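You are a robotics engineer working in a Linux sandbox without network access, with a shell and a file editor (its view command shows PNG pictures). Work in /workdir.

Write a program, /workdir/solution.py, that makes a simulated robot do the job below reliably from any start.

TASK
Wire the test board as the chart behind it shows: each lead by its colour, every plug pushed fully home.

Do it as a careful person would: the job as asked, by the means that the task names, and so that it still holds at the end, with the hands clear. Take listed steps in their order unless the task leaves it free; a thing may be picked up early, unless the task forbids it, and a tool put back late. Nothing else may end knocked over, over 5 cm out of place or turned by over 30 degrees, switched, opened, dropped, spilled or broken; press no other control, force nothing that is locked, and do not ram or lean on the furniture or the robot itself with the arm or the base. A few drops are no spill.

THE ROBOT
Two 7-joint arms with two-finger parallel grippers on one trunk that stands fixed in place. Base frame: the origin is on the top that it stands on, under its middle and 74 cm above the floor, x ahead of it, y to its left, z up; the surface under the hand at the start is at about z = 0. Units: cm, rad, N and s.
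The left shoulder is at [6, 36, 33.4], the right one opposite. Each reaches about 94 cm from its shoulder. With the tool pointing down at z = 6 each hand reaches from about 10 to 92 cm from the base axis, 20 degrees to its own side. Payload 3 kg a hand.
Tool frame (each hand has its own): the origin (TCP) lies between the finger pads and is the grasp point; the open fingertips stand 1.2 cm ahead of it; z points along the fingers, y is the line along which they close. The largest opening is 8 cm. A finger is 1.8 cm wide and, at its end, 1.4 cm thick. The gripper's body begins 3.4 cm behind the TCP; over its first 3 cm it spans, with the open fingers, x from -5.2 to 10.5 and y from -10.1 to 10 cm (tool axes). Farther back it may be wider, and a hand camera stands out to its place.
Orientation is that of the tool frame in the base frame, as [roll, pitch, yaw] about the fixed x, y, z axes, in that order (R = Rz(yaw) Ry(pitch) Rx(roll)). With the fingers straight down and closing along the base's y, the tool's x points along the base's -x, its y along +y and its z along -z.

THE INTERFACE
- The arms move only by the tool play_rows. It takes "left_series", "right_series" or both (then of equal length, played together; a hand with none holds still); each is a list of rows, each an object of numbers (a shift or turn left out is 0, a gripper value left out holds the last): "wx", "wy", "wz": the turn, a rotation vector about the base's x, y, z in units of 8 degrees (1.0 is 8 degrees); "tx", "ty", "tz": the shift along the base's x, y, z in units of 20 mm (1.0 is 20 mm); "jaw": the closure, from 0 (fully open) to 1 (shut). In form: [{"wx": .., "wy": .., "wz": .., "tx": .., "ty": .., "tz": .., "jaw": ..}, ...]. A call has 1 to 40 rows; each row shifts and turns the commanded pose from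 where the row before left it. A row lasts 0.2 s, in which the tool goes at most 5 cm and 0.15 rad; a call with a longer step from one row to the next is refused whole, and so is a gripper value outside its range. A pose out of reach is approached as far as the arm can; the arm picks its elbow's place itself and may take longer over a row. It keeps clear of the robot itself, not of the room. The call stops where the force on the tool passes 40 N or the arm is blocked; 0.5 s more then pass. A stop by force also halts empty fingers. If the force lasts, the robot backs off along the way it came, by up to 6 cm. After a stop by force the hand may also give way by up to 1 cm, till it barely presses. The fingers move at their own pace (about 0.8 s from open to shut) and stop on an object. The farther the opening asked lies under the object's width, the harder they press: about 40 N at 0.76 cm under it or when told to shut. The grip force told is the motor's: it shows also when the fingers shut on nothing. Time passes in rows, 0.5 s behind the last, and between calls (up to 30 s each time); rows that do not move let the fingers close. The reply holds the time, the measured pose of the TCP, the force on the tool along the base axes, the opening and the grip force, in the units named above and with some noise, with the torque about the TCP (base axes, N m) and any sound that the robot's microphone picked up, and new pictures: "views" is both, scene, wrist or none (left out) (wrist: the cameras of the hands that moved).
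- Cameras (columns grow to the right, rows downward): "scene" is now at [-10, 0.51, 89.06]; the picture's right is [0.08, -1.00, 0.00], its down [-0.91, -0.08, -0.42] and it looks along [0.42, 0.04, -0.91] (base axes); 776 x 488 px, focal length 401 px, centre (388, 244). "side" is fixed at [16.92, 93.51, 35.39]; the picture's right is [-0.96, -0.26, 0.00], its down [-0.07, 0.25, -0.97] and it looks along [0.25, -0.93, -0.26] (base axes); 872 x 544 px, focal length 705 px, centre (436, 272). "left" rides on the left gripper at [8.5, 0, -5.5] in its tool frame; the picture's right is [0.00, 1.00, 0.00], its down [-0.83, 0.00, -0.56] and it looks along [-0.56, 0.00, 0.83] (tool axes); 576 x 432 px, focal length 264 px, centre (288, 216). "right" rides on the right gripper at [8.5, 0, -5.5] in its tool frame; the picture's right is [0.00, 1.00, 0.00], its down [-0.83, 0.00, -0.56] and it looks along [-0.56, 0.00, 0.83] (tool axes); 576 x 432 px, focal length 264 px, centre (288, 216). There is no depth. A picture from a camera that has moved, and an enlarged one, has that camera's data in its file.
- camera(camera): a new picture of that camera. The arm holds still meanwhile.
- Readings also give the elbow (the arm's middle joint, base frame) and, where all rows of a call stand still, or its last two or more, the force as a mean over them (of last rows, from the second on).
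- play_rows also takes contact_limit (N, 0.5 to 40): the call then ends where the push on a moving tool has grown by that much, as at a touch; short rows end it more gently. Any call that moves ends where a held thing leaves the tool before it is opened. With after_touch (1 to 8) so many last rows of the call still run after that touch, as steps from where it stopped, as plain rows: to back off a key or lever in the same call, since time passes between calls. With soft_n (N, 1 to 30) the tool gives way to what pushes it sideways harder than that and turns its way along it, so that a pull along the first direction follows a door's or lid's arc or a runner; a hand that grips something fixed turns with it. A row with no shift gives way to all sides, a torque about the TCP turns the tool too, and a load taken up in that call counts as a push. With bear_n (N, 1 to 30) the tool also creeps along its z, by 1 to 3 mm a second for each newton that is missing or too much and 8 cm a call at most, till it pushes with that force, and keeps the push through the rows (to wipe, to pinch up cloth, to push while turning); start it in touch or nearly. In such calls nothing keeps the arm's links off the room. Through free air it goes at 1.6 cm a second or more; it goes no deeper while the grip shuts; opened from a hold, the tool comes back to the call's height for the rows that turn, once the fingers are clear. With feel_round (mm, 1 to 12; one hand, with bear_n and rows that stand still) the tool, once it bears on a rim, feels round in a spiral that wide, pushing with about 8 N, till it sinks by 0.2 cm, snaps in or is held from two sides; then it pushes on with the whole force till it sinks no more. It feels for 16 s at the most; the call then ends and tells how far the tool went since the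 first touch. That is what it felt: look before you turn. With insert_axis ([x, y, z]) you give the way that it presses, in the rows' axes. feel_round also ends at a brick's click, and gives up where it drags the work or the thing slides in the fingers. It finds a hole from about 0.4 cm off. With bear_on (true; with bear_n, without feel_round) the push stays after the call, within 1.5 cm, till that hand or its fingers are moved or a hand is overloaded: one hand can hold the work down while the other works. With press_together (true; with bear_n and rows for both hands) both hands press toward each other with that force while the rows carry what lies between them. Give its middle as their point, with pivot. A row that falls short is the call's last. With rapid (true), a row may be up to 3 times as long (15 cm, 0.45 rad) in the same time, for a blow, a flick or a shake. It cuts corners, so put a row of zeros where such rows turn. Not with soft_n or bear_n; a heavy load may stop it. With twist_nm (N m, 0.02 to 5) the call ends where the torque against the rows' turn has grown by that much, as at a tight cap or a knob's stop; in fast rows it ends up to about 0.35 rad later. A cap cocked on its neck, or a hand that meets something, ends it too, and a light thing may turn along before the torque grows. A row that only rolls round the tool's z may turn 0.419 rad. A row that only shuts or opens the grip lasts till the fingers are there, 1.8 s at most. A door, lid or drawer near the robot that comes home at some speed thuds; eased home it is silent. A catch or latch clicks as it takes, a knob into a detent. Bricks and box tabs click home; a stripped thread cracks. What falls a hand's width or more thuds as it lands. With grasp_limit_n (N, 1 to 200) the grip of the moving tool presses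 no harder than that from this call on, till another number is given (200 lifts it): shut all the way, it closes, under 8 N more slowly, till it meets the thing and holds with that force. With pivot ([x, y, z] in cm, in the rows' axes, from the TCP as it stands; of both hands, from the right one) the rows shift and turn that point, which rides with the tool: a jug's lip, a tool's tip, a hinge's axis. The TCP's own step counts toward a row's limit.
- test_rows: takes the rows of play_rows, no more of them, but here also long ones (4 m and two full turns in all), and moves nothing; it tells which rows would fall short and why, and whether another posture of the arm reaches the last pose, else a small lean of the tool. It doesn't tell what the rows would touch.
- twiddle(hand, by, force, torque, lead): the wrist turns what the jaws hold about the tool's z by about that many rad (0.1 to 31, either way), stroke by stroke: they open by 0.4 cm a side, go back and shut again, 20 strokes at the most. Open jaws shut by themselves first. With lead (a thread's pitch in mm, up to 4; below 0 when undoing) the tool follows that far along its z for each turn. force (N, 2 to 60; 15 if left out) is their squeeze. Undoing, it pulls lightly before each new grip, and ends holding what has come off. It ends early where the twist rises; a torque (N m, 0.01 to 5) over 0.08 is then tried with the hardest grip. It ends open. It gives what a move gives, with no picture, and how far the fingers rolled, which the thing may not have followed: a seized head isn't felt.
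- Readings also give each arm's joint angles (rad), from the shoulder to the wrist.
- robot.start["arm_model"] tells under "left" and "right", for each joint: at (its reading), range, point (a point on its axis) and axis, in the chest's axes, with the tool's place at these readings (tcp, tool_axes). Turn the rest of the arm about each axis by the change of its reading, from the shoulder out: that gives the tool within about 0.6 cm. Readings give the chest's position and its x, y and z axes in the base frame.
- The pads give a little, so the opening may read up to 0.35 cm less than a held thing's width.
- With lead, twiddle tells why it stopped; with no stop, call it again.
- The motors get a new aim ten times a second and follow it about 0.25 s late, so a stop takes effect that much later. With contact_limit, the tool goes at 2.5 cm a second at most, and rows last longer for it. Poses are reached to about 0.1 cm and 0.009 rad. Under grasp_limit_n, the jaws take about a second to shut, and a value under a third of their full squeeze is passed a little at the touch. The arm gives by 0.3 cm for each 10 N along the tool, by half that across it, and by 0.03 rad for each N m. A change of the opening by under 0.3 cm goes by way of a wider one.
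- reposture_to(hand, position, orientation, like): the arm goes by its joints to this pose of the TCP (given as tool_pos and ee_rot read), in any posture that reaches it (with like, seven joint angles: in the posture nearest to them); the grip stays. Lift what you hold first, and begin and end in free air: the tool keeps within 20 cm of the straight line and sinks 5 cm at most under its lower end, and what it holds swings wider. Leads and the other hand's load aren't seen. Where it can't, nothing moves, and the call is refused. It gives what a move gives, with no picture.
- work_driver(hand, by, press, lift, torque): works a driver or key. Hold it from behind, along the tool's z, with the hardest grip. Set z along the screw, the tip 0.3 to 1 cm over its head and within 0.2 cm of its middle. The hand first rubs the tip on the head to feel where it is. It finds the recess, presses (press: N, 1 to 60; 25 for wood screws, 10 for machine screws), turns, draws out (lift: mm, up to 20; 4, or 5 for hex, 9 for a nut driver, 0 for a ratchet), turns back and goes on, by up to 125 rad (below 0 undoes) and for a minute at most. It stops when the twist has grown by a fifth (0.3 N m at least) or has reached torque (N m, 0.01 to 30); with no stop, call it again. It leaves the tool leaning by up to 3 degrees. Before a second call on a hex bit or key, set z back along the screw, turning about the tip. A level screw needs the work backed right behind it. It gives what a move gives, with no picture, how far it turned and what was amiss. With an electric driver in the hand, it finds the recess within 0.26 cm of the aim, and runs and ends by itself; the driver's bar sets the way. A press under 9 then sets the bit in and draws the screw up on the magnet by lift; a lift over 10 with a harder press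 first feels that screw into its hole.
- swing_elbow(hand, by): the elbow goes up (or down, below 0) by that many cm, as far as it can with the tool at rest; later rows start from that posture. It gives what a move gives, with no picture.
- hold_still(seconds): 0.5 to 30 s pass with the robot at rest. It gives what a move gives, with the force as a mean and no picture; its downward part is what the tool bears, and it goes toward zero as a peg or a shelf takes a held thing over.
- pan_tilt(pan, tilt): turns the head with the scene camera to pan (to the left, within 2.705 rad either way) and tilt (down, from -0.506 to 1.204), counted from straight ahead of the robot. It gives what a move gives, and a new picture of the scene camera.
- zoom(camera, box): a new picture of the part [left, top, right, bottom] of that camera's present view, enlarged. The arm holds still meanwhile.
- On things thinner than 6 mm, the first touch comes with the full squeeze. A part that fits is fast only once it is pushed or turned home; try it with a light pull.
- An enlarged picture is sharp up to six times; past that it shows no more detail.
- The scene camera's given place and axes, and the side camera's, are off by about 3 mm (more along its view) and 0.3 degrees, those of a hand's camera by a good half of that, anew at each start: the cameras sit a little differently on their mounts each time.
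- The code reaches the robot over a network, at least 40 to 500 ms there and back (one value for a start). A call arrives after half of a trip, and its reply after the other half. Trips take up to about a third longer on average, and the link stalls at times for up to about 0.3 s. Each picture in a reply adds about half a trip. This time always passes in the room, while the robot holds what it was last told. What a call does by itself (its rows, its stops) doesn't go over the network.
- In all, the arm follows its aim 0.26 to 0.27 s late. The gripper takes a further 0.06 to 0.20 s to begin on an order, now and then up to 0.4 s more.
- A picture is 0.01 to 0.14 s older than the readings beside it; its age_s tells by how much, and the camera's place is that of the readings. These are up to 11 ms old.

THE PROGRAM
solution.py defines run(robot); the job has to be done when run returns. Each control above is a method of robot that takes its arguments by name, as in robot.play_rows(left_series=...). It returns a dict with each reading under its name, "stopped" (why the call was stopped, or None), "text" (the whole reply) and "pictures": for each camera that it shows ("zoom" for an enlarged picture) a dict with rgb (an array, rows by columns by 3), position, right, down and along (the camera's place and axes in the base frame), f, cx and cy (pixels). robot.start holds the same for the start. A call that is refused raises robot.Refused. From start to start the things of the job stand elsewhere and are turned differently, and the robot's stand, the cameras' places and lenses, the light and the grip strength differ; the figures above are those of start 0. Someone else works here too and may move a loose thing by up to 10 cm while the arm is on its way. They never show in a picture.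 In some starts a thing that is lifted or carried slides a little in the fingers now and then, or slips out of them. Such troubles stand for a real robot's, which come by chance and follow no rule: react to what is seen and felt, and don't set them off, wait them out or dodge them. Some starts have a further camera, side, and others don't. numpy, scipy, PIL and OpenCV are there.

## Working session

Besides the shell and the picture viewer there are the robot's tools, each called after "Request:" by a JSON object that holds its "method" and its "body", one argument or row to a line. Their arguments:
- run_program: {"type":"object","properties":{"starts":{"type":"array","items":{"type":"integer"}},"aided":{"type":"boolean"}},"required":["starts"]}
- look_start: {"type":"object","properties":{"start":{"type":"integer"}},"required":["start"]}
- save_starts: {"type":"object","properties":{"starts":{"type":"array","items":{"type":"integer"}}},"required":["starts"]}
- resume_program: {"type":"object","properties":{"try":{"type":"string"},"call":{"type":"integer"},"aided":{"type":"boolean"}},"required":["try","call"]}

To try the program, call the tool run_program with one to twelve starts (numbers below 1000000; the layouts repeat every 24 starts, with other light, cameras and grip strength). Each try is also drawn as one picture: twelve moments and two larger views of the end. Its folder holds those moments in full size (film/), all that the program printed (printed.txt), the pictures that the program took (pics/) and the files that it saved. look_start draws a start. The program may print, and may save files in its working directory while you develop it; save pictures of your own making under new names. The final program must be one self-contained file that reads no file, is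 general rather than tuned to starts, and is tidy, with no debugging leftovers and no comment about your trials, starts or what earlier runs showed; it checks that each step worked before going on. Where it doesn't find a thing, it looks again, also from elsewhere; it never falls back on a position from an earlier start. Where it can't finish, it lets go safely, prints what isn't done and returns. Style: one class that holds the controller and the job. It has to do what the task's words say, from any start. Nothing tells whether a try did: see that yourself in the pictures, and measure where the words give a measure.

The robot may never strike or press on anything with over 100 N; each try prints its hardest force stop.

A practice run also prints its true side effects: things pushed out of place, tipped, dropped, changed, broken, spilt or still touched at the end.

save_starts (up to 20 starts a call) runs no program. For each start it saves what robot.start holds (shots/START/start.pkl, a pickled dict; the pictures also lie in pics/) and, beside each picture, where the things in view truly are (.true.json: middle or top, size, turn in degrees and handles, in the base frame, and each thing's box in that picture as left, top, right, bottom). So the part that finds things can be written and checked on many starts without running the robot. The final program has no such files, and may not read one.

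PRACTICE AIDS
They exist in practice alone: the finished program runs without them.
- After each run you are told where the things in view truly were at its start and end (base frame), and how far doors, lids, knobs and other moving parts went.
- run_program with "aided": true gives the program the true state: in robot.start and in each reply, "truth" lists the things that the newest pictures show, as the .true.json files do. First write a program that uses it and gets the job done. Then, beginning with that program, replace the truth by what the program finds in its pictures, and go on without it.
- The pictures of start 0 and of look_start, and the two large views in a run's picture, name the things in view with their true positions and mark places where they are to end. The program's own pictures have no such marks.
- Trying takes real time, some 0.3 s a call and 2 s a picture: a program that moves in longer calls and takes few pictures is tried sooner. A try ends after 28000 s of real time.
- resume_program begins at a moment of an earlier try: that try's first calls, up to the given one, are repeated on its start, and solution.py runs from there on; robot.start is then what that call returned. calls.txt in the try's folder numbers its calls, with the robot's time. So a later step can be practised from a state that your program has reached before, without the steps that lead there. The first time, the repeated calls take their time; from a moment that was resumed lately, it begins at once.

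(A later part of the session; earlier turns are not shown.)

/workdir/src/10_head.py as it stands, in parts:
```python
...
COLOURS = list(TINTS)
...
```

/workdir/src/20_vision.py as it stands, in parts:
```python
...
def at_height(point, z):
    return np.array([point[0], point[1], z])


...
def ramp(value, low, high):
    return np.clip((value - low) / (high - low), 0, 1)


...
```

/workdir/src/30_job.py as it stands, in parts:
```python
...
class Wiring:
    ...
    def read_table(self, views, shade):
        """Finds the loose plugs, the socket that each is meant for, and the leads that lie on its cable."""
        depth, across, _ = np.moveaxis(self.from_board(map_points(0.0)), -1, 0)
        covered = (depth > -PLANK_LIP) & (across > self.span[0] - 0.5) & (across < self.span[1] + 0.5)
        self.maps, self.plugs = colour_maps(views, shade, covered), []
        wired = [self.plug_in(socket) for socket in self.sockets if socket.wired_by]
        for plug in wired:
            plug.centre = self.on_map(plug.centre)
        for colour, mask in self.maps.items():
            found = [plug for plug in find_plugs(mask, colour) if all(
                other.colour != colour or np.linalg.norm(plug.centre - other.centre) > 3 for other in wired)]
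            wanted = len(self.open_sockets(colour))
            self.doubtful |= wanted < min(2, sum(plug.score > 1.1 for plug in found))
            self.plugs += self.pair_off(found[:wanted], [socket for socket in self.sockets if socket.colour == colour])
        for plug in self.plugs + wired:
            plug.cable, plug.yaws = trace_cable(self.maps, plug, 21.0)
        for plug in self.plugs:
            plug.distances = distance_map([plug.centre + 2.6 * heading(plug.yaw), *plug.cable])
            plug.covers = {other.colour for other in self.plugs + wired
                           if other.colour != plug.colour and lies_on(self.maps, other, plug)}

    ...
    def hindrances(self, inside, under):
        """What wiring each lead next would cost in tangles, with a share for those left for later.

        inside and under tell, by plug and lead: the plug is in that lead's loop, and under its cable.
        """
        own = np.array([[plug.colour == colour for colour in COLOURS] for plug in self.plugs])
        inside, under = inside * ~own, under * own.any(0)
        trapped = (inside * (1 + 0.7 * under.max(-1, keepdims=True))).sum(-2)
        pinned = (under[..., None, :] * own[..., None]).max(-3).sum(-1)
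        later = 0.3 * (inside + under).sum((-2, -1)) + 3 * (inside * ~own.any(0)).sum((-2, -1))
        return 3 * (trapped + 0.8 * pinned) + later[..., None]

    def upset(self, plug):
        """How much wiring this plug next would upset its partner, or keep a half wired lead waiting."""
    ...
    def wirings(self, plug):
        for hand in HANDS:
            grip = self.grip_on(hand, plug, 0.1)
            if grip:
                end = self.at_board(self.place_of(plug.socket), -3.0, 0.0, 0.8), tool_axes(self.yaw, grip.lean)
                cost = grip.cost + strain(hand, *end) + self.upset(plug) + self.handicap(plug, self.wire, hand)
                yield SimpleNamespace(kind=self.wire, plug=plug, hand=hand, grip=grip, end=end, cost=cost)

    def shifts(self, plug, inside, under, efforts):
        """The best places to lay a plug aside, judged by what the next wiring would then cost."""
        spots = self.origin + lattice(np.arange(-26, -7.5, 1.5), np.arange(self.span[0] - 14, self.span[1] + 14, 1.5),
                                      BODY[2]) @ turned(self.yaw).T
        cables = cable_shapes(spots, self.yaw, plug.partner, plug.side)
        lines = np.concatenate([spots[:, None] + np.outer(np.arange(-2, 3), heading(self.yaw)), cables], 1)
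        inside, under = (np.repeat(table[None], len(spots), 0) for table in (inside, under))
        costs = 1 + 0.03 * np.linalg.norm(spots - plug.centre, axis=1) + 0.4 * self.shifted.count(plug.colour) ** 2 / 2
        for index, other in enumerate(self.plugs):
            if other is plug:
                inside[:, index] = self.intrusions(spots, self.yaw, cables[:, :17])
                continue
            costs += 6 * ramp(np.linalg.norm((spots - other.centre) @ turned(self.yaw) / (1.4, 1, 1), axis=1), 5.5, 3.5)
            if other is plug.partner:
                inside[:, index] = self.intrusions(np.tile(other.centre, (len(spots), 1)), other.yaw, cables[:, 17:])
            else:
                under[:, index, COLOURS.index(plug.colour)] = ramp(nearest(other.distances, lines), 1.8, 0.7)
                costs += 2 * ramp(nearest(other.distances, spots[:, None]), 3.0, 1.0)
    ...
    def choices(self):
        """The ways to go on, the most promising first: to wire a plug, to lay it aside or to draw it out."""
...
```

```bash
cd /workdir; sed -n 401,700p src/30_job.py; cat src/90_dev.py
```

```text
                inside[:, index] = self.intrusions(np.tile(other.centre, (len(spots), 1)), other.yaw, cables[:, 17:])
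            else:
                under[:, index, COLOURS.index(plug.colour)] = ramp(nearest(other.distances, lines), 1.8, 0.7)
                costs += 2 * ramp(nearest(other.distances, spots[:, None]), 3.0, 1.0)
        apart = self.from_board(spots) - self.from_board(plug.partner.centre)
        costs += 12 * ramp(plug.side * apart[:, 1], 7.0, 2.0) + 12 * ramp(np.linalg.norm(apart, axis=1), 22.0, 32.0)
        costs += sum(3.0 if self.open_sockets(colour) else 8.0 for colour in plug.covers)
        costs += np.min([strain(hand, spots, tool_axes(self.yaw, LEAN)) for hand in HANDS], 0)
        efforts = np.minimum(efforts, [self.upset(plug) + 1 if colour == plug.colour else np.inf for colour in COLOURS])
        costs += (self.hindrances(inside, under) + efforts).min(1)
        for hand in HANDS:
            grip = self.grip_on(hand, plug, -1.0)
            if grip:
                axes = tool_axes(self.yaw, grip.lean)
                totals = costs + grip.cost + strain(hand, spots, axes) + self.handicap(plug, self.shift, hand)
                for best in np.argsort(totals)[:3]:
                    end = at_height(self.at_board(spots[best], -grip.back), grip.position[2]), axes
                    yield SimpleNamespace(kind=self.shift, plug=plug, hand=hand, grip=grip, end=end, cost=totals[best])

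    def choices(self):
        """The ways to go on, the most promising first: to wire a plug, to lay it aside or to draw it out."""
        inside = np.concatenate([self.intrusions(plug.centre[None], plug.yaw, plug.cable[None, :36]) for plug in self.plugs])
        under = np.array([[colour in plug.covers for colour in COLOURS] for plug in self.plugs], float)
        wirings, efforts = [], np.full(len(COLOURS), np.inf)
        for index, plug in enumerate(self.plugs):
            ways, lead = list(self.wirings(plug)), COLOURS.index(plug.colour)
            for other in self.plugs if not ways else ():
                if other.colour != plug.colour and np.linalg.norm(other.centre - plug.centre) < 5:
                    under[index, COLOURS.index(other.colour)] = 1
            ways.append(SimpleNamespace(kind=self.draw_out, plug=plug, hand=None, grip=None,
                                        cost=7 + self.upset(plug) + self.handicap(plug, self.draw_out, None)))
            efforts[lead] = min(efforts[lead], *(way.cost for way in ways))
            wirings += ways
        hindrances = self.hindrances(inside, under)
        for way in wirings:
            way.cost += hindrances[COLOURS.index(way.plug.colour)]
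        shifts = [way for plug in self.plugs if plug.partner for way in self.shifts(plug, inside, under, efforts)]
        return sorted(wirings + shifts, key=lambda choice: choice.cost)

    def feasible(self, choice):
        """Whether the arm can go the whole way that this choice asks of it, from where it is."""
        if not choice.grip:
            return True
        grip, (position, axes) = choice.grip, choice.end
        if choice.kind == self.shift and self.headroom(position + hand_points(3.0) @ axes.T) < 0:
            return False
        return self.reaches(choice.hand, *self.flight(self.pose(choice.hand), (grip.position + 8 * UP, grip.axes)),
                            (grip.position, grip.axes), *self.carry_way(choice.plug, (grip.position, grip.axes), choice.end))

    def holds_on_cable(self, plug):
        """Poses in which a hand can pinch a plug's cable and draw it back unhindered, the best first."""
        holds = []
        others = sum(mask for colour, mask in self.maps.items() if colour != plug.colour)
        lane = lattice(np.linspace(-10, 0, 21), np.linspace(-2, 2, 9)) @ turned(self.yaw).T
        for index in range(5, min(len(plug.cable), 36)):
            point, yaw = plug.cable[index], plug.yaws[index]
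            for skew in (0.0, -0.4, 0.4):
                position, axes = at_height(point, FINGER_END + 0.08), tool_axes(yaw + skew)
                spots = at_height(point, 0.0) + finger_prints(2.2) @ turned(yaw + skew).T
                if self.headroom(position + hand_points(2.2) @ axes.T) < 0 or self.plugs_under(spots, None):
                    continue
                cost = (0.1 * index + abs(skew) + 30 * sample(others, map_pixels(np.r_[spots, point + lane])[None]).mean()
                        + 40 * self.cables_under(spots)[1] + 0.3 * abs(wrap(yaw + skew - self.yaw)))
                holds += [SimpleNamespace(hand=hand, pose=(position, axes), behind=1.5 + 0.5 * index,
                                          cost=cost + strain(hand, position, axes)) for hand in HANDS]
        return sorted(holds, key=lambda hold: hold.cost)

    def clear_spot(self, near, plug):
        """A place by this point where a plug can lie facing the board, with room for the fingers."""
        depth, across, _ = self.from_board(near)
        spots = self.origin + lattice(np.arange(-19, -9.5), across + np.arange(-9, 9.5), BODY[2]) @ turned(self.yaw).T
        room = lattice(np.linspace(-2.5, 2.5, 11), np.linspace(-3, 3, 13)) @ turned(self.yaw).T
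        others = sum(mask for colour, mask in self.maps.items() if colour != plug.colour)
        costs = 0.1 * np.linalg.norm(spots - near, axis=1) + 10 * sample(others, map_pixels(spots[:, None] + room)).mean(1)
        for other in self.plugs:
            if other is not plug:
                costs += np.maximum(0, 6.5 - np.linalg.norm(spots - other.centre, axis=1))
        for socket in self.sockets:
            if socket.colour == plug.colour and socket.wired_by:
                costs += 0.3 * np.maximum(0, np.linalg.norm(spots - self.place_of(socket), axis=1) - 22)
        return spots[np.argmin(costs)]

    # ------------------------------------------------------------ handling

    def pick(self, choice):
        """Takes a plug off the table, and tells how it sits in the tool's frame."""
        hand, grip = choice.hand, choice.grip
        self.fly(hand, grip.position + 8 * UP, grip.axes, opening=grip.opening)
        if not self.feasible(choice):
            raise RuntimeError(f"the {hand} arm has too little room to carry the {choice.plug.colour} plug")
        plug = self.refine(hand, choice.plug)
        grip = grip_pose(plug, grip)
        self.move(hand, (at_height(grip.position, CARRY_Z), grip.axes))
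        self.move(hand, (grip.position, grip.axes), step=0.5, contact_limit=6.0)
        if self.pose(hand)[0][2] > grip.position[2] + 0.6:
            self.let_go(hand, grip.opening)
            raise RuntimeError(f"the fingers met something beside the {plug.colour} plug")
        width = self.set_opening(hand, 0.0)
        if not HELD_WIDTH[0] < width < HELD_WIDTH[1]:
            self.let_go(hand, grip.opening)
            raise RuntimeError(f"the fingers closed to {width} cm on the {plug.colour} plug")
        position, axes = self.pose(hand)
        return SimpleNamespace(centre=(plug.centre - position) @ axes * (1, 0, 1), axes=tool_axes(0.0, grip.lean).T)

    def holding_pose(self, held, centre):
        """The tool's pose that puts the held plug there, level and facing the board."""
        axes = turned(self.yaw) @ held.axes.T
        return centre - axes @ held.centre, axes

    def carry_way(self, plug, start, end):
        """A low way between two poses that keeps a held plug clear of the board and the plugs in it.

        A plug whose cable runs under a wired loop first slides forward, so that the loop stays behind.
        """
        way, depth = [], -8.0
        if any(not self.open_sockets(colour) for colour in plug.covers) and self.from_board(start[0])[0] < depth:
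            depth = -6.5
            way = [(start[0] + 0.8 * UP, start[1]),
                   (self.at_board(start[0], depth - self.from_board(start[0])[0], 0.0, 0.8), end[1])]
            start = way[-1]
        backed = [(self.at_board(at_height(position, CARRY_Z), min(0.0, depth - self.from_board(position)[0])), axes)
                  for position, axes in (start, end)]
        return [*way, (at_height(start[0], CARRY_Z), start[1]), *backed, (at_height(end[0], CARRY_Z - 0.8), end[1]), end]

    def carry(self, choice, end):
        hand = choice.hand
        arrived = self.move(hand, *self.carry_way(choice.plug, self.pose(hand), end), step=1.0, contact_limit=GENTLE)
        if not self.holds_plug(hand):
            raise RuntimeError(f"the {choice.plug.colour} plug slipped out of the fingers")
        if not arrived:
            raise RuntimeError(f"the {choice.plug.colour} lead was held back on its way")

    def insert(self, hand, socket, held):
        """Lines the plug up with its socket and pushes it home; tells whether it was heard to snap in."""
        mouth, tip = socket.seen[hand], BODY[0] + TIP_LENGTH[socket.shape]
        for reach in (3.0, 4.0, 5.0):
            held = self.find_in_hand(hand, socket.colour, held)
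            lean = np.arcsin(held.axes[2, 0])
            if not 0.05 < lean < 0.6:
                raise RuntimeError(f"the {socket.colour} plug has turned in the fingers")
            self.move(hand, self.holding_pose(held, self.at_board(mouth, -tip - 0.35)), step=0.5, contact_limit=8.0)
            self.play(hand, [{"tx": 0.0}] * 3, bear_n=18.0, feel_round=reach, insert_axis=heading(self.yaw).tolist())
            position, axes = self.pose(hand)
            gap = (mouth - position - axes @ held.centre) @ heading(self.yaw) - BODY[0]
            snapped = "snap" in self.state.get("heard", "")
            if self.holds_plug(hand) and gap < 0.6:
                return snapped
            self.move(hand, self.holding_pose(held, self.at_board(mouth, -tip - 2.0)), step=0.5)
            if not self.holds_plug(hand):
                raise RuntimeError("the plug slipped out of the fingers")
        raise RuntimeError(f"the {socket.colour} plug did not go in")

    def release(self, hand):
        """Opens just enough to clear the plug, and draws the fingers out upward."""
        self.set_opening(hand, 2.05)
        position, axes = self.pose(hand)
        self.move(hand, (self.at_board(position, -0.4, 0.0, 2.6), axes), step=1.0)

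    def let_go(self, hand, opening):
        """Opens and rises gently; opens wider if something clings to the fingers."""
        position, axes = self.pose(hand)
        for wider in (0.0, 1.5, 3.0):
            self.set_opening(hand, min(8.0, opening + wider))
            if self.move(hand, (at_height(position, FLIGHT_Z), axes), step=1.0, contact_limit=GENTLE):
                return
            self.move(hand, (at_height(position, position[2] + 0.5), axes), step=1.0, contact_limit=GENTLE)

    def put_down(self, choice):
        """Lowers the held plug onto the table where it is."""
        position, axes = self.pose(choice.hand)
        self.move(choice.hand, (at_height(position, choice.grip.position[2]), axes), step=0.5, contact_limit=GENTLE)
        self.let_go(choice.hand, 2.6)

    def put_back(self, choice):
        """Takes a held plug back to where it lay, as far as its lead allows."""
        hand, grip = choice.hand, choice.grip
        position, axes = self.pose(hand)
        backed = self.at_board(position, min(0.0, -6.0 - self.from_board(position)[0]))
        self.move(hand, (backed, axes), (at_height(backed, CARRY_Z), axes), (at_height(grip.position, CARRY_Z), grip.axes),
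                  step=1.0, contact_limit=GENTLE)
        self.put_down(choice)

    def wire(self, choice):
        hand, socket = choice.hand, choice.plug.socket
        mouth = self.measure(hand, socket)
        held = self.pick(choice)
        self.carry(choice, self.holding_pose(held, self.at_board(mouth, -BODY[0] - TIP_LENGTH[socket.shape] - 2.0)))
        snapped = self.insert(hand, socket, held)
        self.release(hand)
        socket.wired_by = hand
        if not snapped:
            self.secure(socket)

    def shift(self, choice):
        """Lays a plug aside, out of the way of the lead that is to be wired next."""
        self.pick(choice)
        self.shifted.append(choice.plug.colour)
        self.carry(choice, (choice.end[0] + 2 * UP, choice.end[1]))
        self.put_down(choice)

    def draw_out(self, choice):
        """Draws a plug that no hand can take as it lies to a clear spot, by its cable."""
        plug = choice.plug
        spot, level = self.clear_spot(plug.centre, plug), tool_axes(self.yaw)
        for hold in self.holds_on_cable(plug)[:12]:
            hand, (position, axes) = hold.hand, hold.pose
            end = at_height(self.at_board(spot, -hold.behind), position[2] + 0.5)
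            way = [(position + UP, axes), (self.at_board(position, -2.0, 0.0, 1.0), axes), (end + 0.5 * UP, level), (end, level)]
            if self.reaches(hand, *self.flight(self.pose(hand), hold.pose), *way):
                break
        else:
            raise RuntimeError(f"there is no room to take the {plug.colour} lead")
        self.fly(hand, at_height(position, CARRY_Z), axes, opening=2.2)
        self.move(hand, (position, axes), step=0.5, contact_limit=5.0)
        if self.pose(hand)[0][2] < position[2] + 0.5:
            self.set_opening(hand, 0.0)
            self.move(hand, *way, step=1.0, contact_limit=GENTLE)
        self.let_go(hand, 2.2)

    def press_home(self, socket, gap):
        """Pushes a plug that stands out of its socket, with the fingers astride its boot."""
        hand, axes = socket.wired_by, tool_axes(self.yaw, LEAN)
        behind = self.at_board(socket.seen[hand], -gap - 2 * BODY[0] - 2.4, 0.0, 0.8)
        self.move(hand, (behind + 3 * UP, axes), opening=1.05)
        if self.move(hand, (behind, axes), (self.at_board(behind, 0.9), axes), step=0.5, contact_limit=5.0):
            self.play(hand, [{"tx": 0.0}] * 3, bear_n=22.0, feel_round=1.0, insert_axis=heading(self.yaw).tolist())
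        position, axes = self.pose(hand)
        self.move(hand, (self.at_board(position, -0.5), axes), (self.at_board(position, -0.5, 0.0, 3.0), axes), step=1.0)

    def secure(self, socket):
        """Looks whether a plug is home and pushes it if not. If it is gone, its socket counts as open."""
        for allowed, pushes_left in ((0.13, 2), (0.17, 1), (0.17, 0)):
            gap = self.gap_at(socket)
            socket.home = gap is not None and gap < allowed
            if socket.home:
                return
            if gap is not None and pushes_left:
                self.press_home(socket, gap)
        if gap is None:
            socket.wired_by = None

    def check(self):
        """Goes over every plug in the board."""
        self.doubtful = False
        for hand in HANDS:
            self.park(OTHER[hand])
            for socket in self.sockets:
                if socket.wired_by == hand:
                    self.secure(socket)

    def step(self):
        """Does the next thing that the table calls for."""
        self.survey()
        if self.doubtful:
            self.check()
            self.survey()
        if len(self.plugs) < sum(not socket.wired_by for socket in self.sockets):
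            self.search()
        choice = self.plugs and next(filter(self.feasible, self.choices()))
        if not choice:
            raise RuntimeError("no loose plug was found")
        self.misses.append(choice)
        try:
            choice.kind(choice)
        except RuntimeError:
            if choice.grip and self.holds_plug(choice.hand):
                self.put_back(choice)
            raise
        if choice.grip:
            self.misses.pop()

    def run(self):
        for hand in HANDS:
            self.park(hand)
        self.read_task()
        self.align_cameras()
        for _ in range(36):
            try:
                if not all(socket.wired_by for socket in self.sockets):
                    self.step()
                if all(socket.wired_by for socket in self.sockets):
                    self.check()
                    if all(socket.wired_by for socket in self.sockets):
                        break
            except (RuntimeError, self.robot.Refused) as setback:
                print(f"Trying again: {setback}.")
        for hand in HANDS:
            self.park(hand)


def run(robot):
    Wiring(robot).run()


# ================= dev hooks
import pickle as _pk, time as _tm, traceback as _tb
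np.set_printoptions(precision=2, suppress=True, linewidth=200)
_LOG = open("log.txt", "w"); _JL = open("joints.txt", "w"); _D = SimpleNamespace(calls=0, truth=None, fits=[], w=None, n=0, texts=[])
def _log(*a):
    print(f"[{_D.calls}]", *a, file=_LOG, flush=True)
def _fmt(v):
    if isinstance(v, SimpleNamespace):
        return "{" + " ".join(f"{k}={_fmt(x)}" for k, x in vars(v).items() if k not in ("axes", "seen", "word", "score", "shape", "wired_by", "position", "cost")) + "}"
    if isinstance(v, (float, np.floating)): return f"{v:.2f}"
    if isinstance(v, (list, tuple)): return "(" + " ".join(_fmt(x) for x in v) + ")"
    if isinstance(v, np.ndarray) and v.ndim > 1: return "M"
    return str(v)
class _Robot:
    def __init__(s, r):
        s.r, s.start, s.Refused = r, r.start, r.Refused
    def __getattr__(s, name):
        f = getattr(s.r, name)
        def g(**k):
            try:
                out = f(**k)
            except s.r.Refused as e:
                _log("REFUSED", name, e); raise
            _D.calls += 1
            if out.get("truth"): _D.truth = out["truth"]
            if name in ("play_rows", "reposture_to") and (out.get("stopped") or out.get("heard") or name != "play_rows"):
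                h = "left" if "left_series" in k or k.get("hand") == "left" else "right"
                _log("   ", name, h, out[h + "_tool_pos"], out[h + "_contact_force"], out[h + "_width"], (out.get("stopped") or "").split(": ")[-1][:60], out.get("heard", ""), out.get(f"the {h} tool went since the first touch", ""))
            if name == "play_rows":
                h = "left" if "left_series" in k else "right"
                print(_D.calls, h[0], out[h + "_tool_pos"], out[h + "_joint angles"], out[h + "_contact_force"], out[h + "_width"], file=_JL, flush=True)
            if name == "test_rows" and "short" in out["text"]: _log("   ", out["text"][:200])
            return out
        return g
def _wrap(name, before=False):
    f = getattr(Wiring, name)
    def g(self, *a, **k):
        if before: _log(">", name, _fmt(a))
        try:
            out = f(self, *a, **k)
        except RuntimeError as e:
            _log("!", name, e); raise
        if not before: _log(name, _fmt(out))
        return out
    setattr(Wiring, name, g)
for _n in ("measure", "gap_at", "set_opening"): _wrap(_n)
def _ch_txt(c):
    p = c.plug
    t = f"{c.kind.__name__} {p.colour[0]}{'L' if p.side > 0 else 'R'}({p.centre[0]:.0f},{p.centre[1]:.0f}) {(c.hand or '-')[0]} {c.cost:.1f}"
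    if c.kind.__name__ == "shift": t += f" ->({c.end[0][0]:.0f},{c.end[0][1]:.0f})"
    return t
def _act(name):
    f = getattr(Wiring, name)
    def g(self, c):
        _log(">", _ch_txt(c), f"sk{c.grip.skew:.2f} ln{c.grip.lean} bk{c.grip.back} sl{c.grip.slack} cl{c.grip.clear} g{c.grip.cost:.1f}" if c.grip else "")
        try:
            f(self, c)
        except RuntimeError as e:
            _log("!", e); raise
    g.__name__ = name
    setattr(Wiring, name, g)
for _n in ("wire", "shift", "draw_out"): _act(_n)
for _n in ("press_home", "search", "check"): _wrap(_n, True)
_fit = fit_plug
def fit_plug(pic, shade, colour, poses, spread):
    out = _fit(pic, shade, colour, poses, spread)
    _D.colour, _D.shade = colour, shade
    c, a = poses(np.zeros((1, len(spread))))
    _D.fits.append(dict(call=_D.calls, centre0=c[0], axes0=a[0], centre=out.centre, axes=out.axes, score=out.score, n=len(spread), kind=_tb.extract_stack()[-2].name, colour=_D.colour, shade=_D.shade))
    _pk.dump(_D.fits, open("fits.pkl", "wb"))
    t = ""
    things = _D.truth.get("things", _D.truth) if isinstance(_D.truth, dict) else _D.truth
    P = [x for x in things or [] if x["name"] == _D.colour + " plug"]
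    if P:
        x = min(P, key=lambda x: np.linalg.norm(out.centre - x["centre"]))
        t = f"err {out.centre + 0.15 * out.axes[:, 0] - x['centre']} tilt {x.get('tilt')} rise {np.degrees(np.arcsin(out.axes[2, 0])):.1f}"
    _log("   fit", out.values, f"{out.score:.2f}", t)
    return out
_ch = Wiring.choices
def _choices(self):
    out = _ch(self)
    _log("plugs", " ".join(f"{p.colour[0]}({p.centre[0]:.0f},{p.centre[1]:.0f},{np.degrees(p.yaw):.0f}{'|' + ''.join(c[0] for c in p.covers) if p.covers else ''}{'?%.1f' % p.score if p.score < 1.1 else ''})" for p in self.plugs))
    seen = set()
    _log("top", "; ".join([_ch_txt(c) for c in out if not ((id(c.plug), c.kind.__name__) in seen or seen.add((id(c.plug), c.kind.__name__)))][:5]))
    m = self.maps
    im = np.stack([m["blue"] + m["white"], m["green"] + m["yellow"] + m["white"], m["red"] + m["yellow"] + m["white"]], -1)
    cv2.imwrite(f"map_{_D.calls:03d}.png", np.clip(im * 255, 0, 255).astype(np.uint8))
    return out
Wiring.choices = _choices
def run(robot):
    w = Wiring(_Robot(robot))
    try:
        w.run()
    finally:
        _log("end", w.state["time_s"], [s.wired_by and s.wired_by[0] for s in w.sockets])
        print("calls", _D.calls, "time", w.state["time_s"], "wired", sum(bool(s.wired_by) for s in w.sockets))
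```

```bash
cd /workdir; cat plan_sim.py; cat lg.sh; cat mont.py
```

```text
# dry run of the planner on drawn tables
from showfit import *
src=open('src/10_head.py').read()+open('src/20_vision.py').read()+open('src/30_job.py').read()
exec(src)
import time
np.set_printoptions(precision=2,suppress=True,linewidth=200)
REL=[('green',23),('blue',14.5),('green',6.6),('yellow',3.3),('blue',0),('white',-3.3),('red',-6.6),('yellow',-14.5),('white',-23),('red',-31.5)]
Y0={i:5.0 for i in range(24)}; Y0.update({1:10,7:-5,9:14.5,17:-4,20:15})
RGB=dict(red=(200,30,30),yellow=(230,180,0),green=(0,140,60),blue=(30,60,200),white=(240,240,240))
def build(i):
    w=Wiring.__new__(Wiring); w.scene_shift=np.zeros(3); w.zones={}; w.misses=[]; w.shifted=[]; w.doubtful=False
    p=load(f'shots/{i}/pics/000_scene'); w.scene=p
    w.lay_out([(c,np.array([46.07,Y0[i]+y,7])) for c,y in REL])
    w.measure=lambda h,s:w.place_of(s); w.align_cameras()
    T=json.load(open(f'shots/{i}/pics/000_scene.true.json'))['things']
    leads={}
    for c in COLOURS:
        P=[SimpleNamespace(colour=c,centre=np.array([*t['centre'][:2],.75]),yaw=np.radians(t['yaw']+90)) for t in T if t['name']==c+' plug']
        if len(P)<2: return None,None
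        leads[c]=sorted(P,key=lambda p:-p.centre[1])
    return w,leads
def observe(w,leads,order):
    w.maps={c:np.zeros(map_points(0).shape[:2],np.float32) for c in COLOURS}; w.plugs=[]; im=np.full(w.maps['red'].shape+(3,),(120,140,120),np.uint8)
    shapes={c:cable_shapes(leads[c][0].centre[None],leads[c][0].yaw,leads[c][1],1)[0] for c in COLOURS}
    for c in order:
        m=np.zeros(im.shape[:2],np.uint8)
        cv2.polylines(m,[map_pixels([leads[c][0].centre,*shapes[c],leads[c][1].centre]).astype(np.int32)],False,1,4)
        for p in leads[c]: cv2.fillPoly(m,[map_pixels(p.centre+np.array([(1.4,.85,0),(1.4,-.85,0),(-1.4,-.85,0),(-1.4,.85,0)])@turned(p.yaw).T).astype(np.int32)],1)
        for k in w.maps: w.maps[k][m>0]=k==c
        im[m>0]=RGB[c]
    for c in COLOURS:
        S=[s for s in w.sockets if s.colour==c]
        for e,p in enumerate(leads[c]):
            if S[e].wired_by: continue
            sh=shapes[c][::1-2*e]; sh=np.r_[[p.centre-1.5*heading(p.yaw)],sh]; sh=np.linspace(sh[:-1],sh[1:],2,endpoint=False,axis=1).reshape(-1,3)
            p.cable=sh[:42]; p.socket=S[e]; p.side=1-2*e; p.partner=leads[c][1-e]; p.score=1.3
            p.distances=distance_map([p.centre+2.6*heading(p.yaw),*p.cable])
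            p.covers={d for d in order[order.index(c)+1:] if nearest(p.distances,np.r_[shapes[d],[q.centre for q in leads[d]]][None])[0]<.5}
            w.plugs.append(p)
    return im
ims=[];tot=0
for i in map(int,sys.argv[2:]):
    w,leads=build(i)
    if not w: print(i,'skip'); continue
    order=list(np.random.default_rng(i+int(sys.argv[1])).permutation(COLOURS)); out=[]; t=time.time(); row=[]
    for step in range(24):
        im=observe(w,leads,order); row.append(im[70:,100:-100])
        if not w.plugs: break
        ch=w.choices()[0]; p=ch.plug; n=p.colour[0]+'LR'[p.side<0]
        order.remove(p.colour); order.append(p.colour)
        if ch.kind==w.wire:
            inside=np.concatenate([w.intrusions(q.centre[None],q.yaw,q.cable[None,:36]) for q in w.plugs if q.colour!=p.colour] or [np.zeros((1,5))])[:,COLOURS.index(p.colour)].sum()
            out.append(n.upper()+(f'!{inside:.1f}' if inside>.2 else '')+('^' if p.covers else '')+(f'(g{ch.grip.cost:.0f})' if ch.grip.cost>2.5 else '')); q=w.plug_in(p.socket); p.centre,p.yaw=q.centre,q.yaw; p.socket.wired_by=ch.hand
            o=p.partner; d=o.centre-p.centre; d[2]=0; L=np.linalg.norm(d)
            if not o.socket.wired_by and L>18:
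                o.yaw=-p.side*min(1.3,(L-18)*.12)+.3*o.yaw
                if L>26: o.centre=at_height(p.centre+d*26/L,.75)
        elif ch.kind==w.shift:
            out.append(f'{n.lower()}{"^" if p.covers else ""}>{ch.end[0][0]:.0f},{ch.end[0][1]:.0f}'); p.centre=at_height(ch.end[0],.75); p.yaw=0.0; w.shifted.append(p.colour); tot+=1
        else: out.append('DRAW'+n); break
    print(i,' '.join(out),round((time.time()-t)/len(out),1))
    ims+=row
print('shifts',tot)
sv(cv2.resize(grid(ims,5),None,fx=.38,fy=.38,interpolation=cv2.INTER_AREA),'a')
#!/bin/sh
grep -v -e "] measure" -e "reposture" -e "set_opening 2.0" -e "set_opening 1.9" -e "set_opening 1.6" -e "sank and bears.*snap" $1/log.txt | sed -e 's/colour=//g; s/centre=//g; s/ *opening=[0-9.]*//; s/  */ /g' | cut -c1-${2:-170}
# one row per run: python mont.py scale run...
from showfit import *
s=float(sys.argv[1]); n=int(sys.argv[2]); ims=[]
for run in sys.argv[3:]:
    Z=zooms(run);row=[]
    for f in sorted(glob.glob(run+'/map_*.png')):
        c=int(f[-7:-4]); ks=[k for k in Z if k<=c][-2:]
        a,b=load(Z[ks[0]]),load(Z[ks[1]])
        if abs(a['position'][2]-b['position'][2])>1 or a['position'][2]<60: continue
        im=np.hstack([top(a,8,50,0,48,s,.7),top(b,8,50,-44,0,s,.7)])
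        cv2.putText(im,run.split('start')[1]+':'+str(c),(3,im.shape[0]-6),0,.6,(255,0,255),2);row.append(im)
    while len(row)%n: row.append(np.zeros_like(row[0]))
    ims+=row
sv(grid(ims,n),'a')
```

```bash
cd /workdir; python - <<'E'
s=open('plan_sim.py').read()
s=s.replace("ch=w.choices()[0];","CH=w.choices(); ch=CH[0]\n        if V:\n            seen=set(); print('   ',step,'; '.join([f\"{c.kind.__name__} {c.plug.colour[0]}{'LR'[c.plug.side<0]}({c.plug.centre[0]:.0f},{c.plug.centre[1]:.0f}) {c.cost:.1f}\"+(f'g{c.grip.cost:.1f}' if c.grip else '')+(f'>{c.end[0][0]:.0f},{c.end[0][1]:.0f}' if c.kind==w.shift else '') for c in CH if not ((id(c.plug),c.kind.__name__) in seen or seen.add((id(c.plug),c.kind.__name__)))][:4]))\n        ")
s=s.replace("         p=ch.plug;","        p=ch.plug;")
s=s.replace("ims=[];tot=0","import os; V=os.environ.get('V'); ims=[];tot=0")
open('plan_sim.py','w').write(s)
E
V=1 python plan_sim.py 0 2 16
```

```text
    0 shift yL(31,-8) 10.6g0.0>25,-6; shift bL(34,25) 11.2g0.0>35,31; shift bR(38,16) 11.3g0.0>37,16; shift gL(28,11) 12.6g0.7>19,10
    1 wire wR(41,-0) 9.4g0.2; shift wR(41,-0) 9.5g0.2>23,1; shift yR(32,-18) 9.6g0.0>28,-18; shift bL(34,25) 10.0g0.0>35,31
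    2 shift gR(32,2) 3.7g0.3>23,1; draw_out wL(41,8) 4.9; shift bL(34,25) 5.5g0.0>35,31; shift yR(32,-18) 5.5g0.5>27,-18
    3 draw_out wL(41,8) 2.0; shift yR(32,-18) 2.7g0.5>27,-18; shift gL(28,11) 2.8g0.0>22,9; shift bL(34,25) 2.9g0.0>35,31
2 yl>25,-6 WR!1.0 gr>23,1 DRAWwL 4.3
    0 shift bR(34,25) 5.6g0.0>23,21; wire gL(28,12) 7.5g0.0; shift yL(28,-9) 8.2g0.0>19,-9; shift gL(28,12) 8.4g0.0>23,15
    1 wire gL(28,12) 4.2g0.0; shift yL(28,-9) 4.9g0.0>19,-9; shift gL(28,12) 5.1g0.0>23,15; shift gR(28,2) 5.4g0.6>22,4
    2 wire gR(30,6) -4.5g0.0; shift yL(28,-9) -3.8g0.0>19,-9; shift wL(35,5) -3.7g0.0>23,10; shift gR(30,6) -3.7g0.0>35,21
    3 shift wL(35,5) 4.2g0.0>25,7; shift yL(28,-9) 6.3g0.0>19,-9; wire bR(23,21) 6.4g0.1; shift wR(39,-4) 7.2g0.0>23,-3
    4 wire bR(23,21) 2.8g0.1; shift yR(29,-19) 3.8g0.0>25,-18; shift wR(39,-4) 3.9g0.0>23,-3; shift wL(25,7) 4.1g0.0>25,7
    5 wire bL(38,30) 2.6g5.6; shift bL(38,30) 2.7g5.6>25,15; shift yR(29,-19) 3.6g0.0>25,-18; shift wR(39,-4) 3.6g0.0>23,-3
    6 shift wR(39,-4) 4.6g0.0>23,-3; shift yL(28,-9) 6.4g0.7>19,-9; wire yL(28,-9) 6.5g0.7; shift yR(29,-19) 7.6g0.0>25,-18
    7 wire yL(28,-9) 2.2g0.0; shift yL(28,-9) 2.9g0.0>19,-9; shift yR(29,-19) 3.1g0.0>25,-18; shift wL(25,7) 4.0g0.0>25,7
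    8 shift rR(29,-24) 1.2g0.0>29,-24; draw_out yR(32,-15) 2.9; shift wR(23,-3) 4.7g0.0>22,-3; shift wL(25,7) 4.7g0.0>23,7
    9 shift rR(29,-24) 1.4g0.0>29,-24; draw_out yR(32,-15) 2.9; shift wR(23,-3) 4.7g0.0>22,-3; shift wL(25,7) 4.7g0.0>23,7
    10 shift rR(29,-24) 2.0g0.0>29,-24; draw_out yR(32,-15) 2.9; shift wR(23,-3) 4.7g0.0>22,-3; shift wL(25,7) 4.7g0.0>23,7
    11 draw_out yR(32,-15) 2.9; shift rR(29,-24) 3.0g0.0>29,-24; shift wR(23,-3) 4.7g0.0>22,-3; shift wL(25,7) 4.7g0.0>23,7
16 br>23,21 GL GR wl>25,7 BR BL(g6) wr>23,-3 YL rr>29,-24 rr>29,-24 rr>29,-24 DRAWyR 2.9
shifts 8
```

View /workdir/v/a.png

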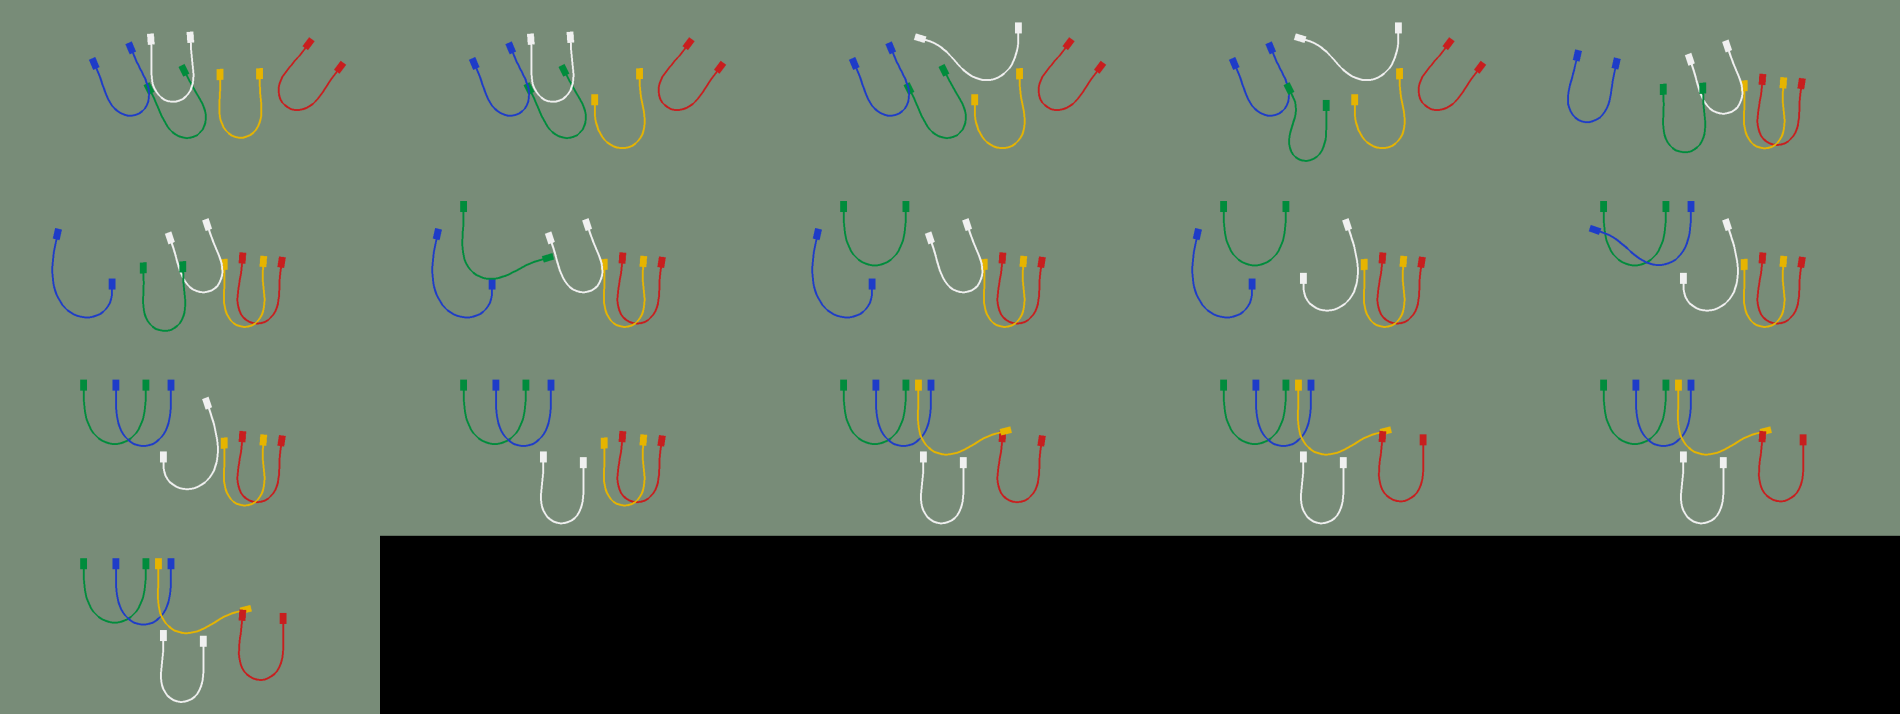

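```bash
cd /workdir; ls runs | tr '\n' ' '; ./lg.sh runs/012_start3 200 | grep -v "fit " | head -40
```

```text
003_start0 004_start0 005_start0 006_start0 007_start0 008_start1 008_start10 008_start11 008_start12 008_start2 008_start3 008_start4 008_start5 008_start6 008_start7 008_start8 008_start9 009_start0 010_start0 011_start6 012_start0 012_start1 012_start2 012_start3 012_start6 012_start7 013_start12 013_start13 013_start2 013_start22 013_start3 013_start4 013_start5 014_start0 [15] plugs g(38,22,5|1.3|4.7r) w(36,-3,-30|1.3|5.2l) g(36,11,-4|1.3|5.4r) w(41,6,-29|1.3|5.8l) y(39,-9,-28|1.3|9.6l) b(38,32,25|1.3|12.5r) y(34,-18,-30|1.3|12.5l) r(42,-26,5|1.3|13.1l) b(34,42,27|1.3|
[16] > wire ({green [37.51 22.48 0.75] yaw=0.10} {green across=26.19} {hand=right skew=0.00 lean=0.21 back=0.35 slack=1.50 clear=0.13})
[34] plugs g(36,11,-28|1.3|2.4r) w(36,-3,-30|1.3|4.7l) w(41,6,-29|1.3|5.2l) y(39,-9,-28|1.3|9.6l) b(38,32,25|1.3|10.9r) b(34,42,27|1.3|11.9l) y(34,-18,-30|1.3|12.5l) r(42,-26,5|1.3|12.6l) r(43,-36,4|1
[35] > wire ({green [36.05 10.74 0.75] yaw=-0.48} {green across=9.75} {hand=right skew=0.30 lean=0.21 back=0.35 slack=1.50 clear=0.55})
[53] plugs w(36,-3,-30|1.3|4.5l) w(41,6,-26|1.3|5.5l) y(39,-9,-28|1.3|7.5l) b(38,32,25|1.3|10.4r) y(34,-18,-30|1.3|10.4l) b(34,42,27|1.3|11.7l) r(42,-26,5|1.3|12.4l) r(43,-36,4|1.3|15.1r)
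[54] > wire ({white [36.19 -3.07 0.75] yaw=-0.53} {white across=-19.85} {hand=left skew=0.00 lean=0.21 back=0.35 slack=1.50 clear=0.13})
[72] plugs w(41,5,35|1.3|0.7l) y(39,-9,-28|1.3|2.8l) b(38,32,25|1.3|8.0r) r(42,-26,5|1.3|8.2l) y(34,-18,-29|1.3|8.3l) b(34,42,27|1.3|9.2l) r(43,-36,3|1.3|10.7r)
[73] > wire ({white [41.32 4.67 0.75] yaw=0.60} {white across=-0.17} {hand=left skew=-0.30 lean=0.31 back=0.35 slack=1.50 clear=0.13})
[91] plugs y(39,-9,-28|1.3|1.7l) b(38,32,25|1.3|2.5r) b(34,42,27|1.3|3.8l) r(42,-26,5|1.3|6.6l) y(34,-18,-29|1.3|8.1l) r(43,-36,4|1.3|9.3r)
[92] > wire ({yellow [39.43 -9.1 0.75] yaw=-0.48} {yellow across=6.43} {hand=left skew=0.30 lean=0.21 back=0.35 slack=1.50 clear=0.13})
[110] plugs y(35,-18,-42|1.3|-5.6l) b(38,32,25|1.3|2.5r) r(42,-26,5|1.3|2.6l) b(34,42,27|1.3|3.8l) r(43,-36,4|1.3|5.1r)
[111] > wire ({yellow [ 34.74 -18.41 0.75] yaw=-0.74} {yellow across=-11.37} {hand=left skew=0.00 lean=0.21 back=0.35 slack=0.80 clear=0.13})
[129] plugs r(42,-26,5|1.3|2.5l) b(38,32,25|1.3|2.5r) b(34,42,27|1.3|3.8l) r(43,-36,3|1.3|4.9r)
[130] > wire ({red [ 42.05 -25.87 0.75] yaw=0.09} {red across=-3.49} {hand=left skew=0.00 lean=0.31 back=0.35 slack=1.50 clear=0.13})
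[149] plugs r(38,-27,-56|1.3|-2.8l) b(38,32,25|1.3|2.5r) b(34,42,27|1.3|3.8l)
[150] > wire ({red [ 38.25 -27.07 0.75] yaw=-0.97} {red across=-28.33} {hand=left skew=0.60 lean=0.31 back=0.35 slack=1.50 clear=0.13})
[168] plugs b(38,32,25|1.3|2.5r) b(34,42,27|1.3|3.8l)
[169] > wire ({blue [38.35 32.45 0.75] yaw=0.44} {blue across=3.15} {hand=right skew=0.00 lean=0.21 back=0.35 slack=1.50 clear=0.13})
[188] plugs b(33,32,69|1.3|-5.8r)
[189] > wire ({blue [32.58 32.17 0.75] yaw=1.20} {blue across=17.67} {hand=right skew=-0.15 lean=0.21 back=0.35 slack=1.50 clear=0.13})
[207] gap_at -0.02
[209] gap_at -0.01
[211] gap_at -0.09
[213] gap_at -0.05
[215] gap_at -0.02
[217] gap_at -0.03
[220] gap_at -0.06
[222] gap_at -0.07
[224] gap_at -0.02
[226] gap_at -0.04
[227] end 496.1 ['r', 'r', 'r', 'l', 'r', 'l', 'l', 'l', 'l', 'l']
```

```bash
cd /workdir; python mont.py 4.6 5 runs/012_start3 runs/012_start6
```

```text
(no output)
```

View /workdir/v/a.png

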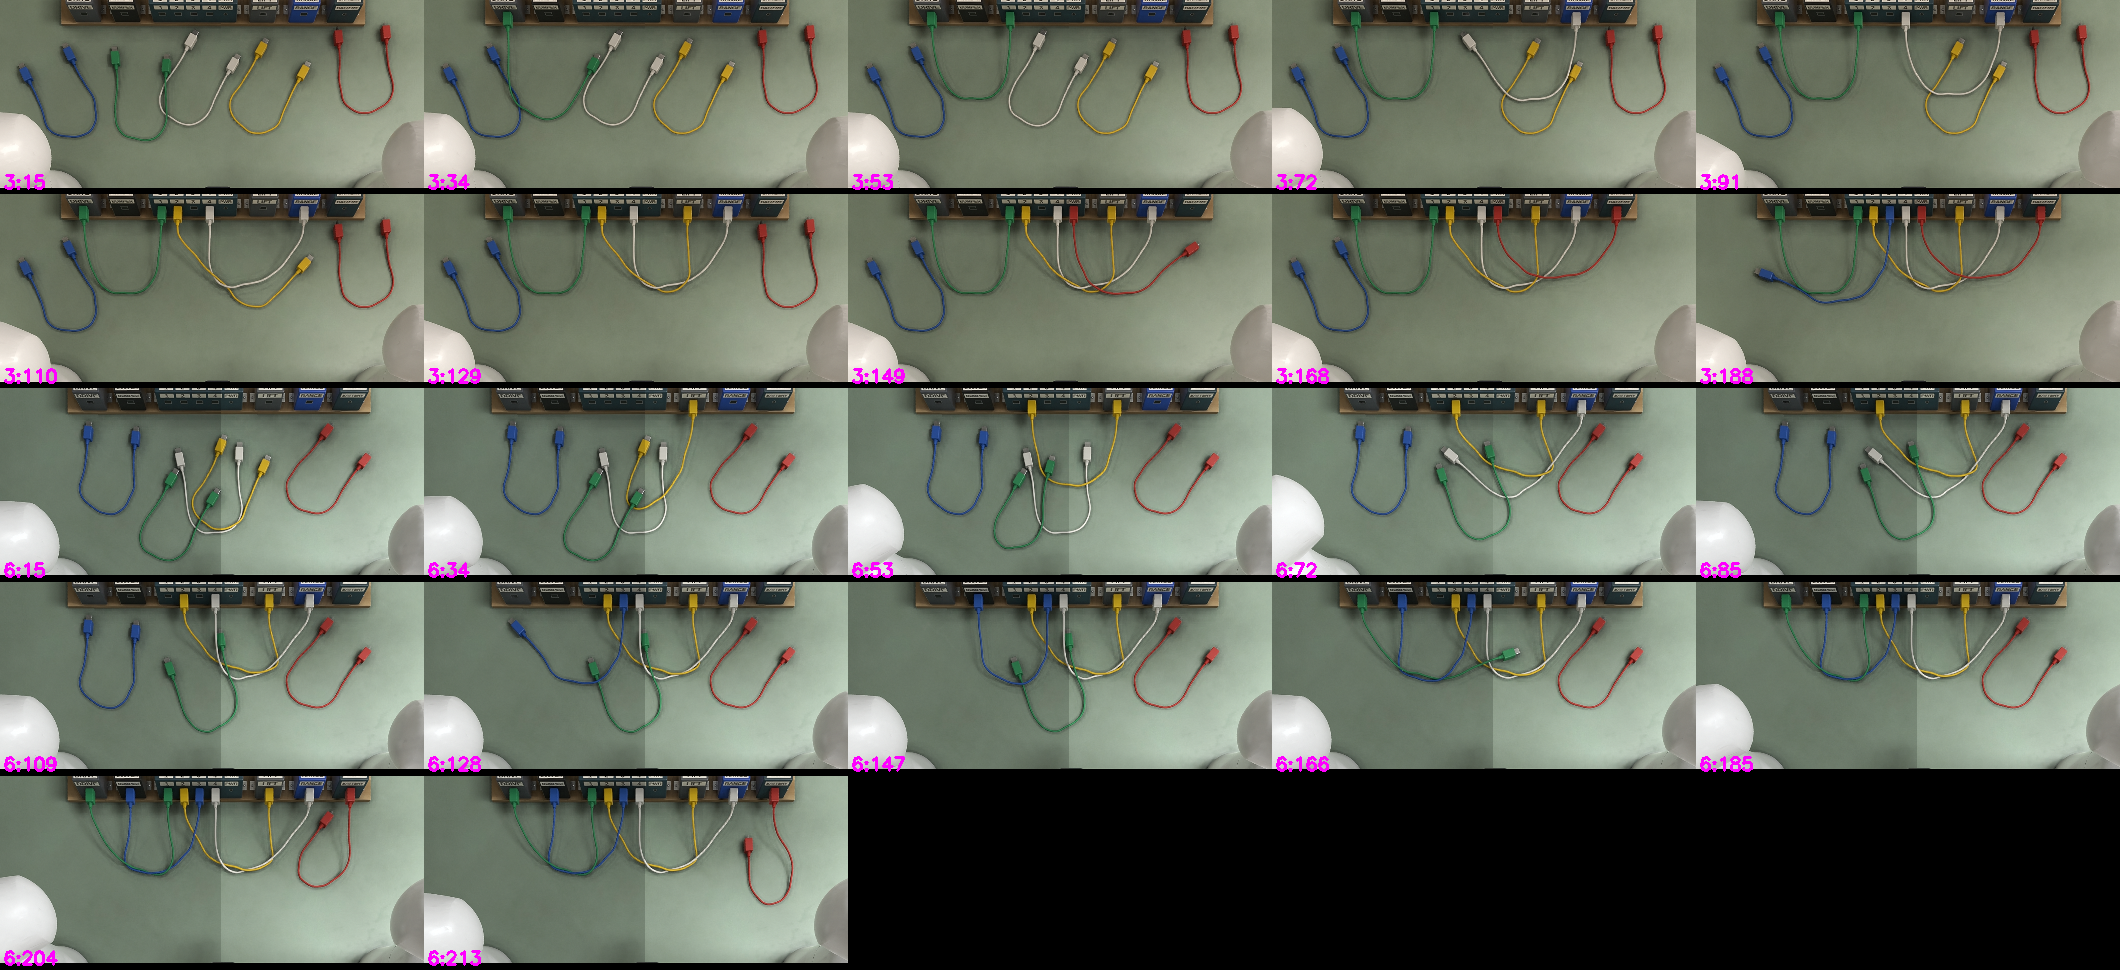

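```bash
cd /workdir; python - <<'E'
s=open('src/30_job.py').read()
s=s.replace("""        costs = 1 + 0.03 * np.linalg.norm(spots - plug.centre, axis=1) + 0.4 * self.shifted.count(plug.colour) ** 2 / 2
        for index, other in enumerate(self.plugs):
""","""        way, efforts = np.linalg.norm(spots - plug.centre, axis=1), efforts.copy()
        costs = 1 + 0.03 * way + 6 * ramp(way, 5.0, 3.0) + 0.2 * self.shifted.count(plug.colour) ** 2
        for index, other in enumerate(self.plugs):
            if np.linalg.norm(other.centre - plug.centre) < 5.5:
                lead = COLOURS.index(other.colour)
                efforts[lead] = min(efforts[lead], self.upset(other) + 1.5)
""")
s=s.replace("""        efforts = np.minimum(efforts, [self.upset(plug) + 1 if colour == plug.colour else np.inf for colour in COLOURS])
""","")
s=s.replace("""        for index, plug in enumerate(self.plugs):
            ways, lead = list(self.wirings(plug)), COLOURS.index(plug.colour)
            for other in self.plugs if not ways else ():
                if other.colour != plug.colour and np.linalg.norm(other.centre - plug.centre) < 5:
                    under[index, COLOURS.index(other.colour)] = 1
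""","""        for plug in self.plugs:
            ways, lead = list(self.wirings(plug)), COLOURS.index(plug.colour)
""")
s=s.replace("return 3 * (trapped + 0.8 * pinned) + later[..., None]","return 4 * trapped + 2.4 * pinned + later[..., None]")
open('src/30_job.py','w').write(s)
s=open('plan_sim.py').read()
s=s.replace("""                o.yaw=-p.side*min(1.3,(L-18)*.12)+.3*o.yaw
                if L>26: o.centre=at_height(p.centre+d*26/L,.75)""","""                o.yaw=-p.side*min(1.15,(L-18)*.085)+.3*o.yaw
                if L>27.5: o.centre=at_height(p.centre+d*27.5/L,.75); o.centre[0]-=min(max(o.centre[0]-33,0),(L-27.5)*.9)""")
open('plan_sim.py','w').write(s)
E
(python plan_sim.py 0 0 1 2 3 4 5 6 7 > p1.txt &  python plan_sim.py 0 8 9 10 11 12 13 14 16 > p2.txt; wait); cat p1.txt p2.txt
```

```text
0 wr>20,-6 RL RR br>32,31 wl>22,4 GL GR BR BL wr>20,-14 YR YL WL WR 3.0
1 wr>22,11 gr>23,5 YL YR RL RR WR^ wl>26,-3 WL gl>22,17 BR BL(g3) GL gr>25,23 GR 2.2
2 yl>25,-6 wr>23,1 yr>26,-18 RL RR WR!0.8 DRAWwL 4.3
3 GL GR wl>23,10 BR BL wr>23,-0 YL YR WR WL RL RR 2.4
4 yl>25,-6 yr>26,-18 WR WL(g3) RR RL YL YR br>32,31 GL GR BR BL 3.5
5 GL GR yl>26,-14 WL WR YL yr>26,-2 YR BR BL RL RR 3.1
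6 yl>22,10 yr>25,-11 WL WR RR DRAWrL 4.8
7 GL GR BR BL yr>20,-18 WR WL YR YL RL RR 2.4
shifts 22
8 gr>23,10 gl>19,18 BR BL GR GL wl>25,-5 wr>25,-12 YL YR WR WL RL RR 2.9
9 yl>23,-0 WL WR YL YR RL RR gl>35,28 GR!0.8 GL!0.8 DRAWbR 4.0
10 br>29,30 GR GL(g4) wl>26,6 BR BL wr>25,-5 rl>22,-18 YL YR WL WR RR RL 2.9
11 GR GL(g4) wr>23,-6 RR RL BR BL yr>23,-14 yl>23,9 WR WL(g3) YR YL 4.2
12 GL GR BR BL wl>26,6 wr>25,-6 YL YR WL WR RL RR 2.9
13 yl>25,-11 WR WL gl>22,12 BL BR GL GR(g3) YL yr>26,-2 YR RL(g3) RR 5.7
14 br>31,33 GL GR wl>25,7 BR BL wr>23,-0 YL rl>23,-11 YR RR RL WR WL 1.9
16 br>23,21 GL GR wl>25,7 BR BL wr>23,-3 YL DRAWyR 2.7
shifts 25
```

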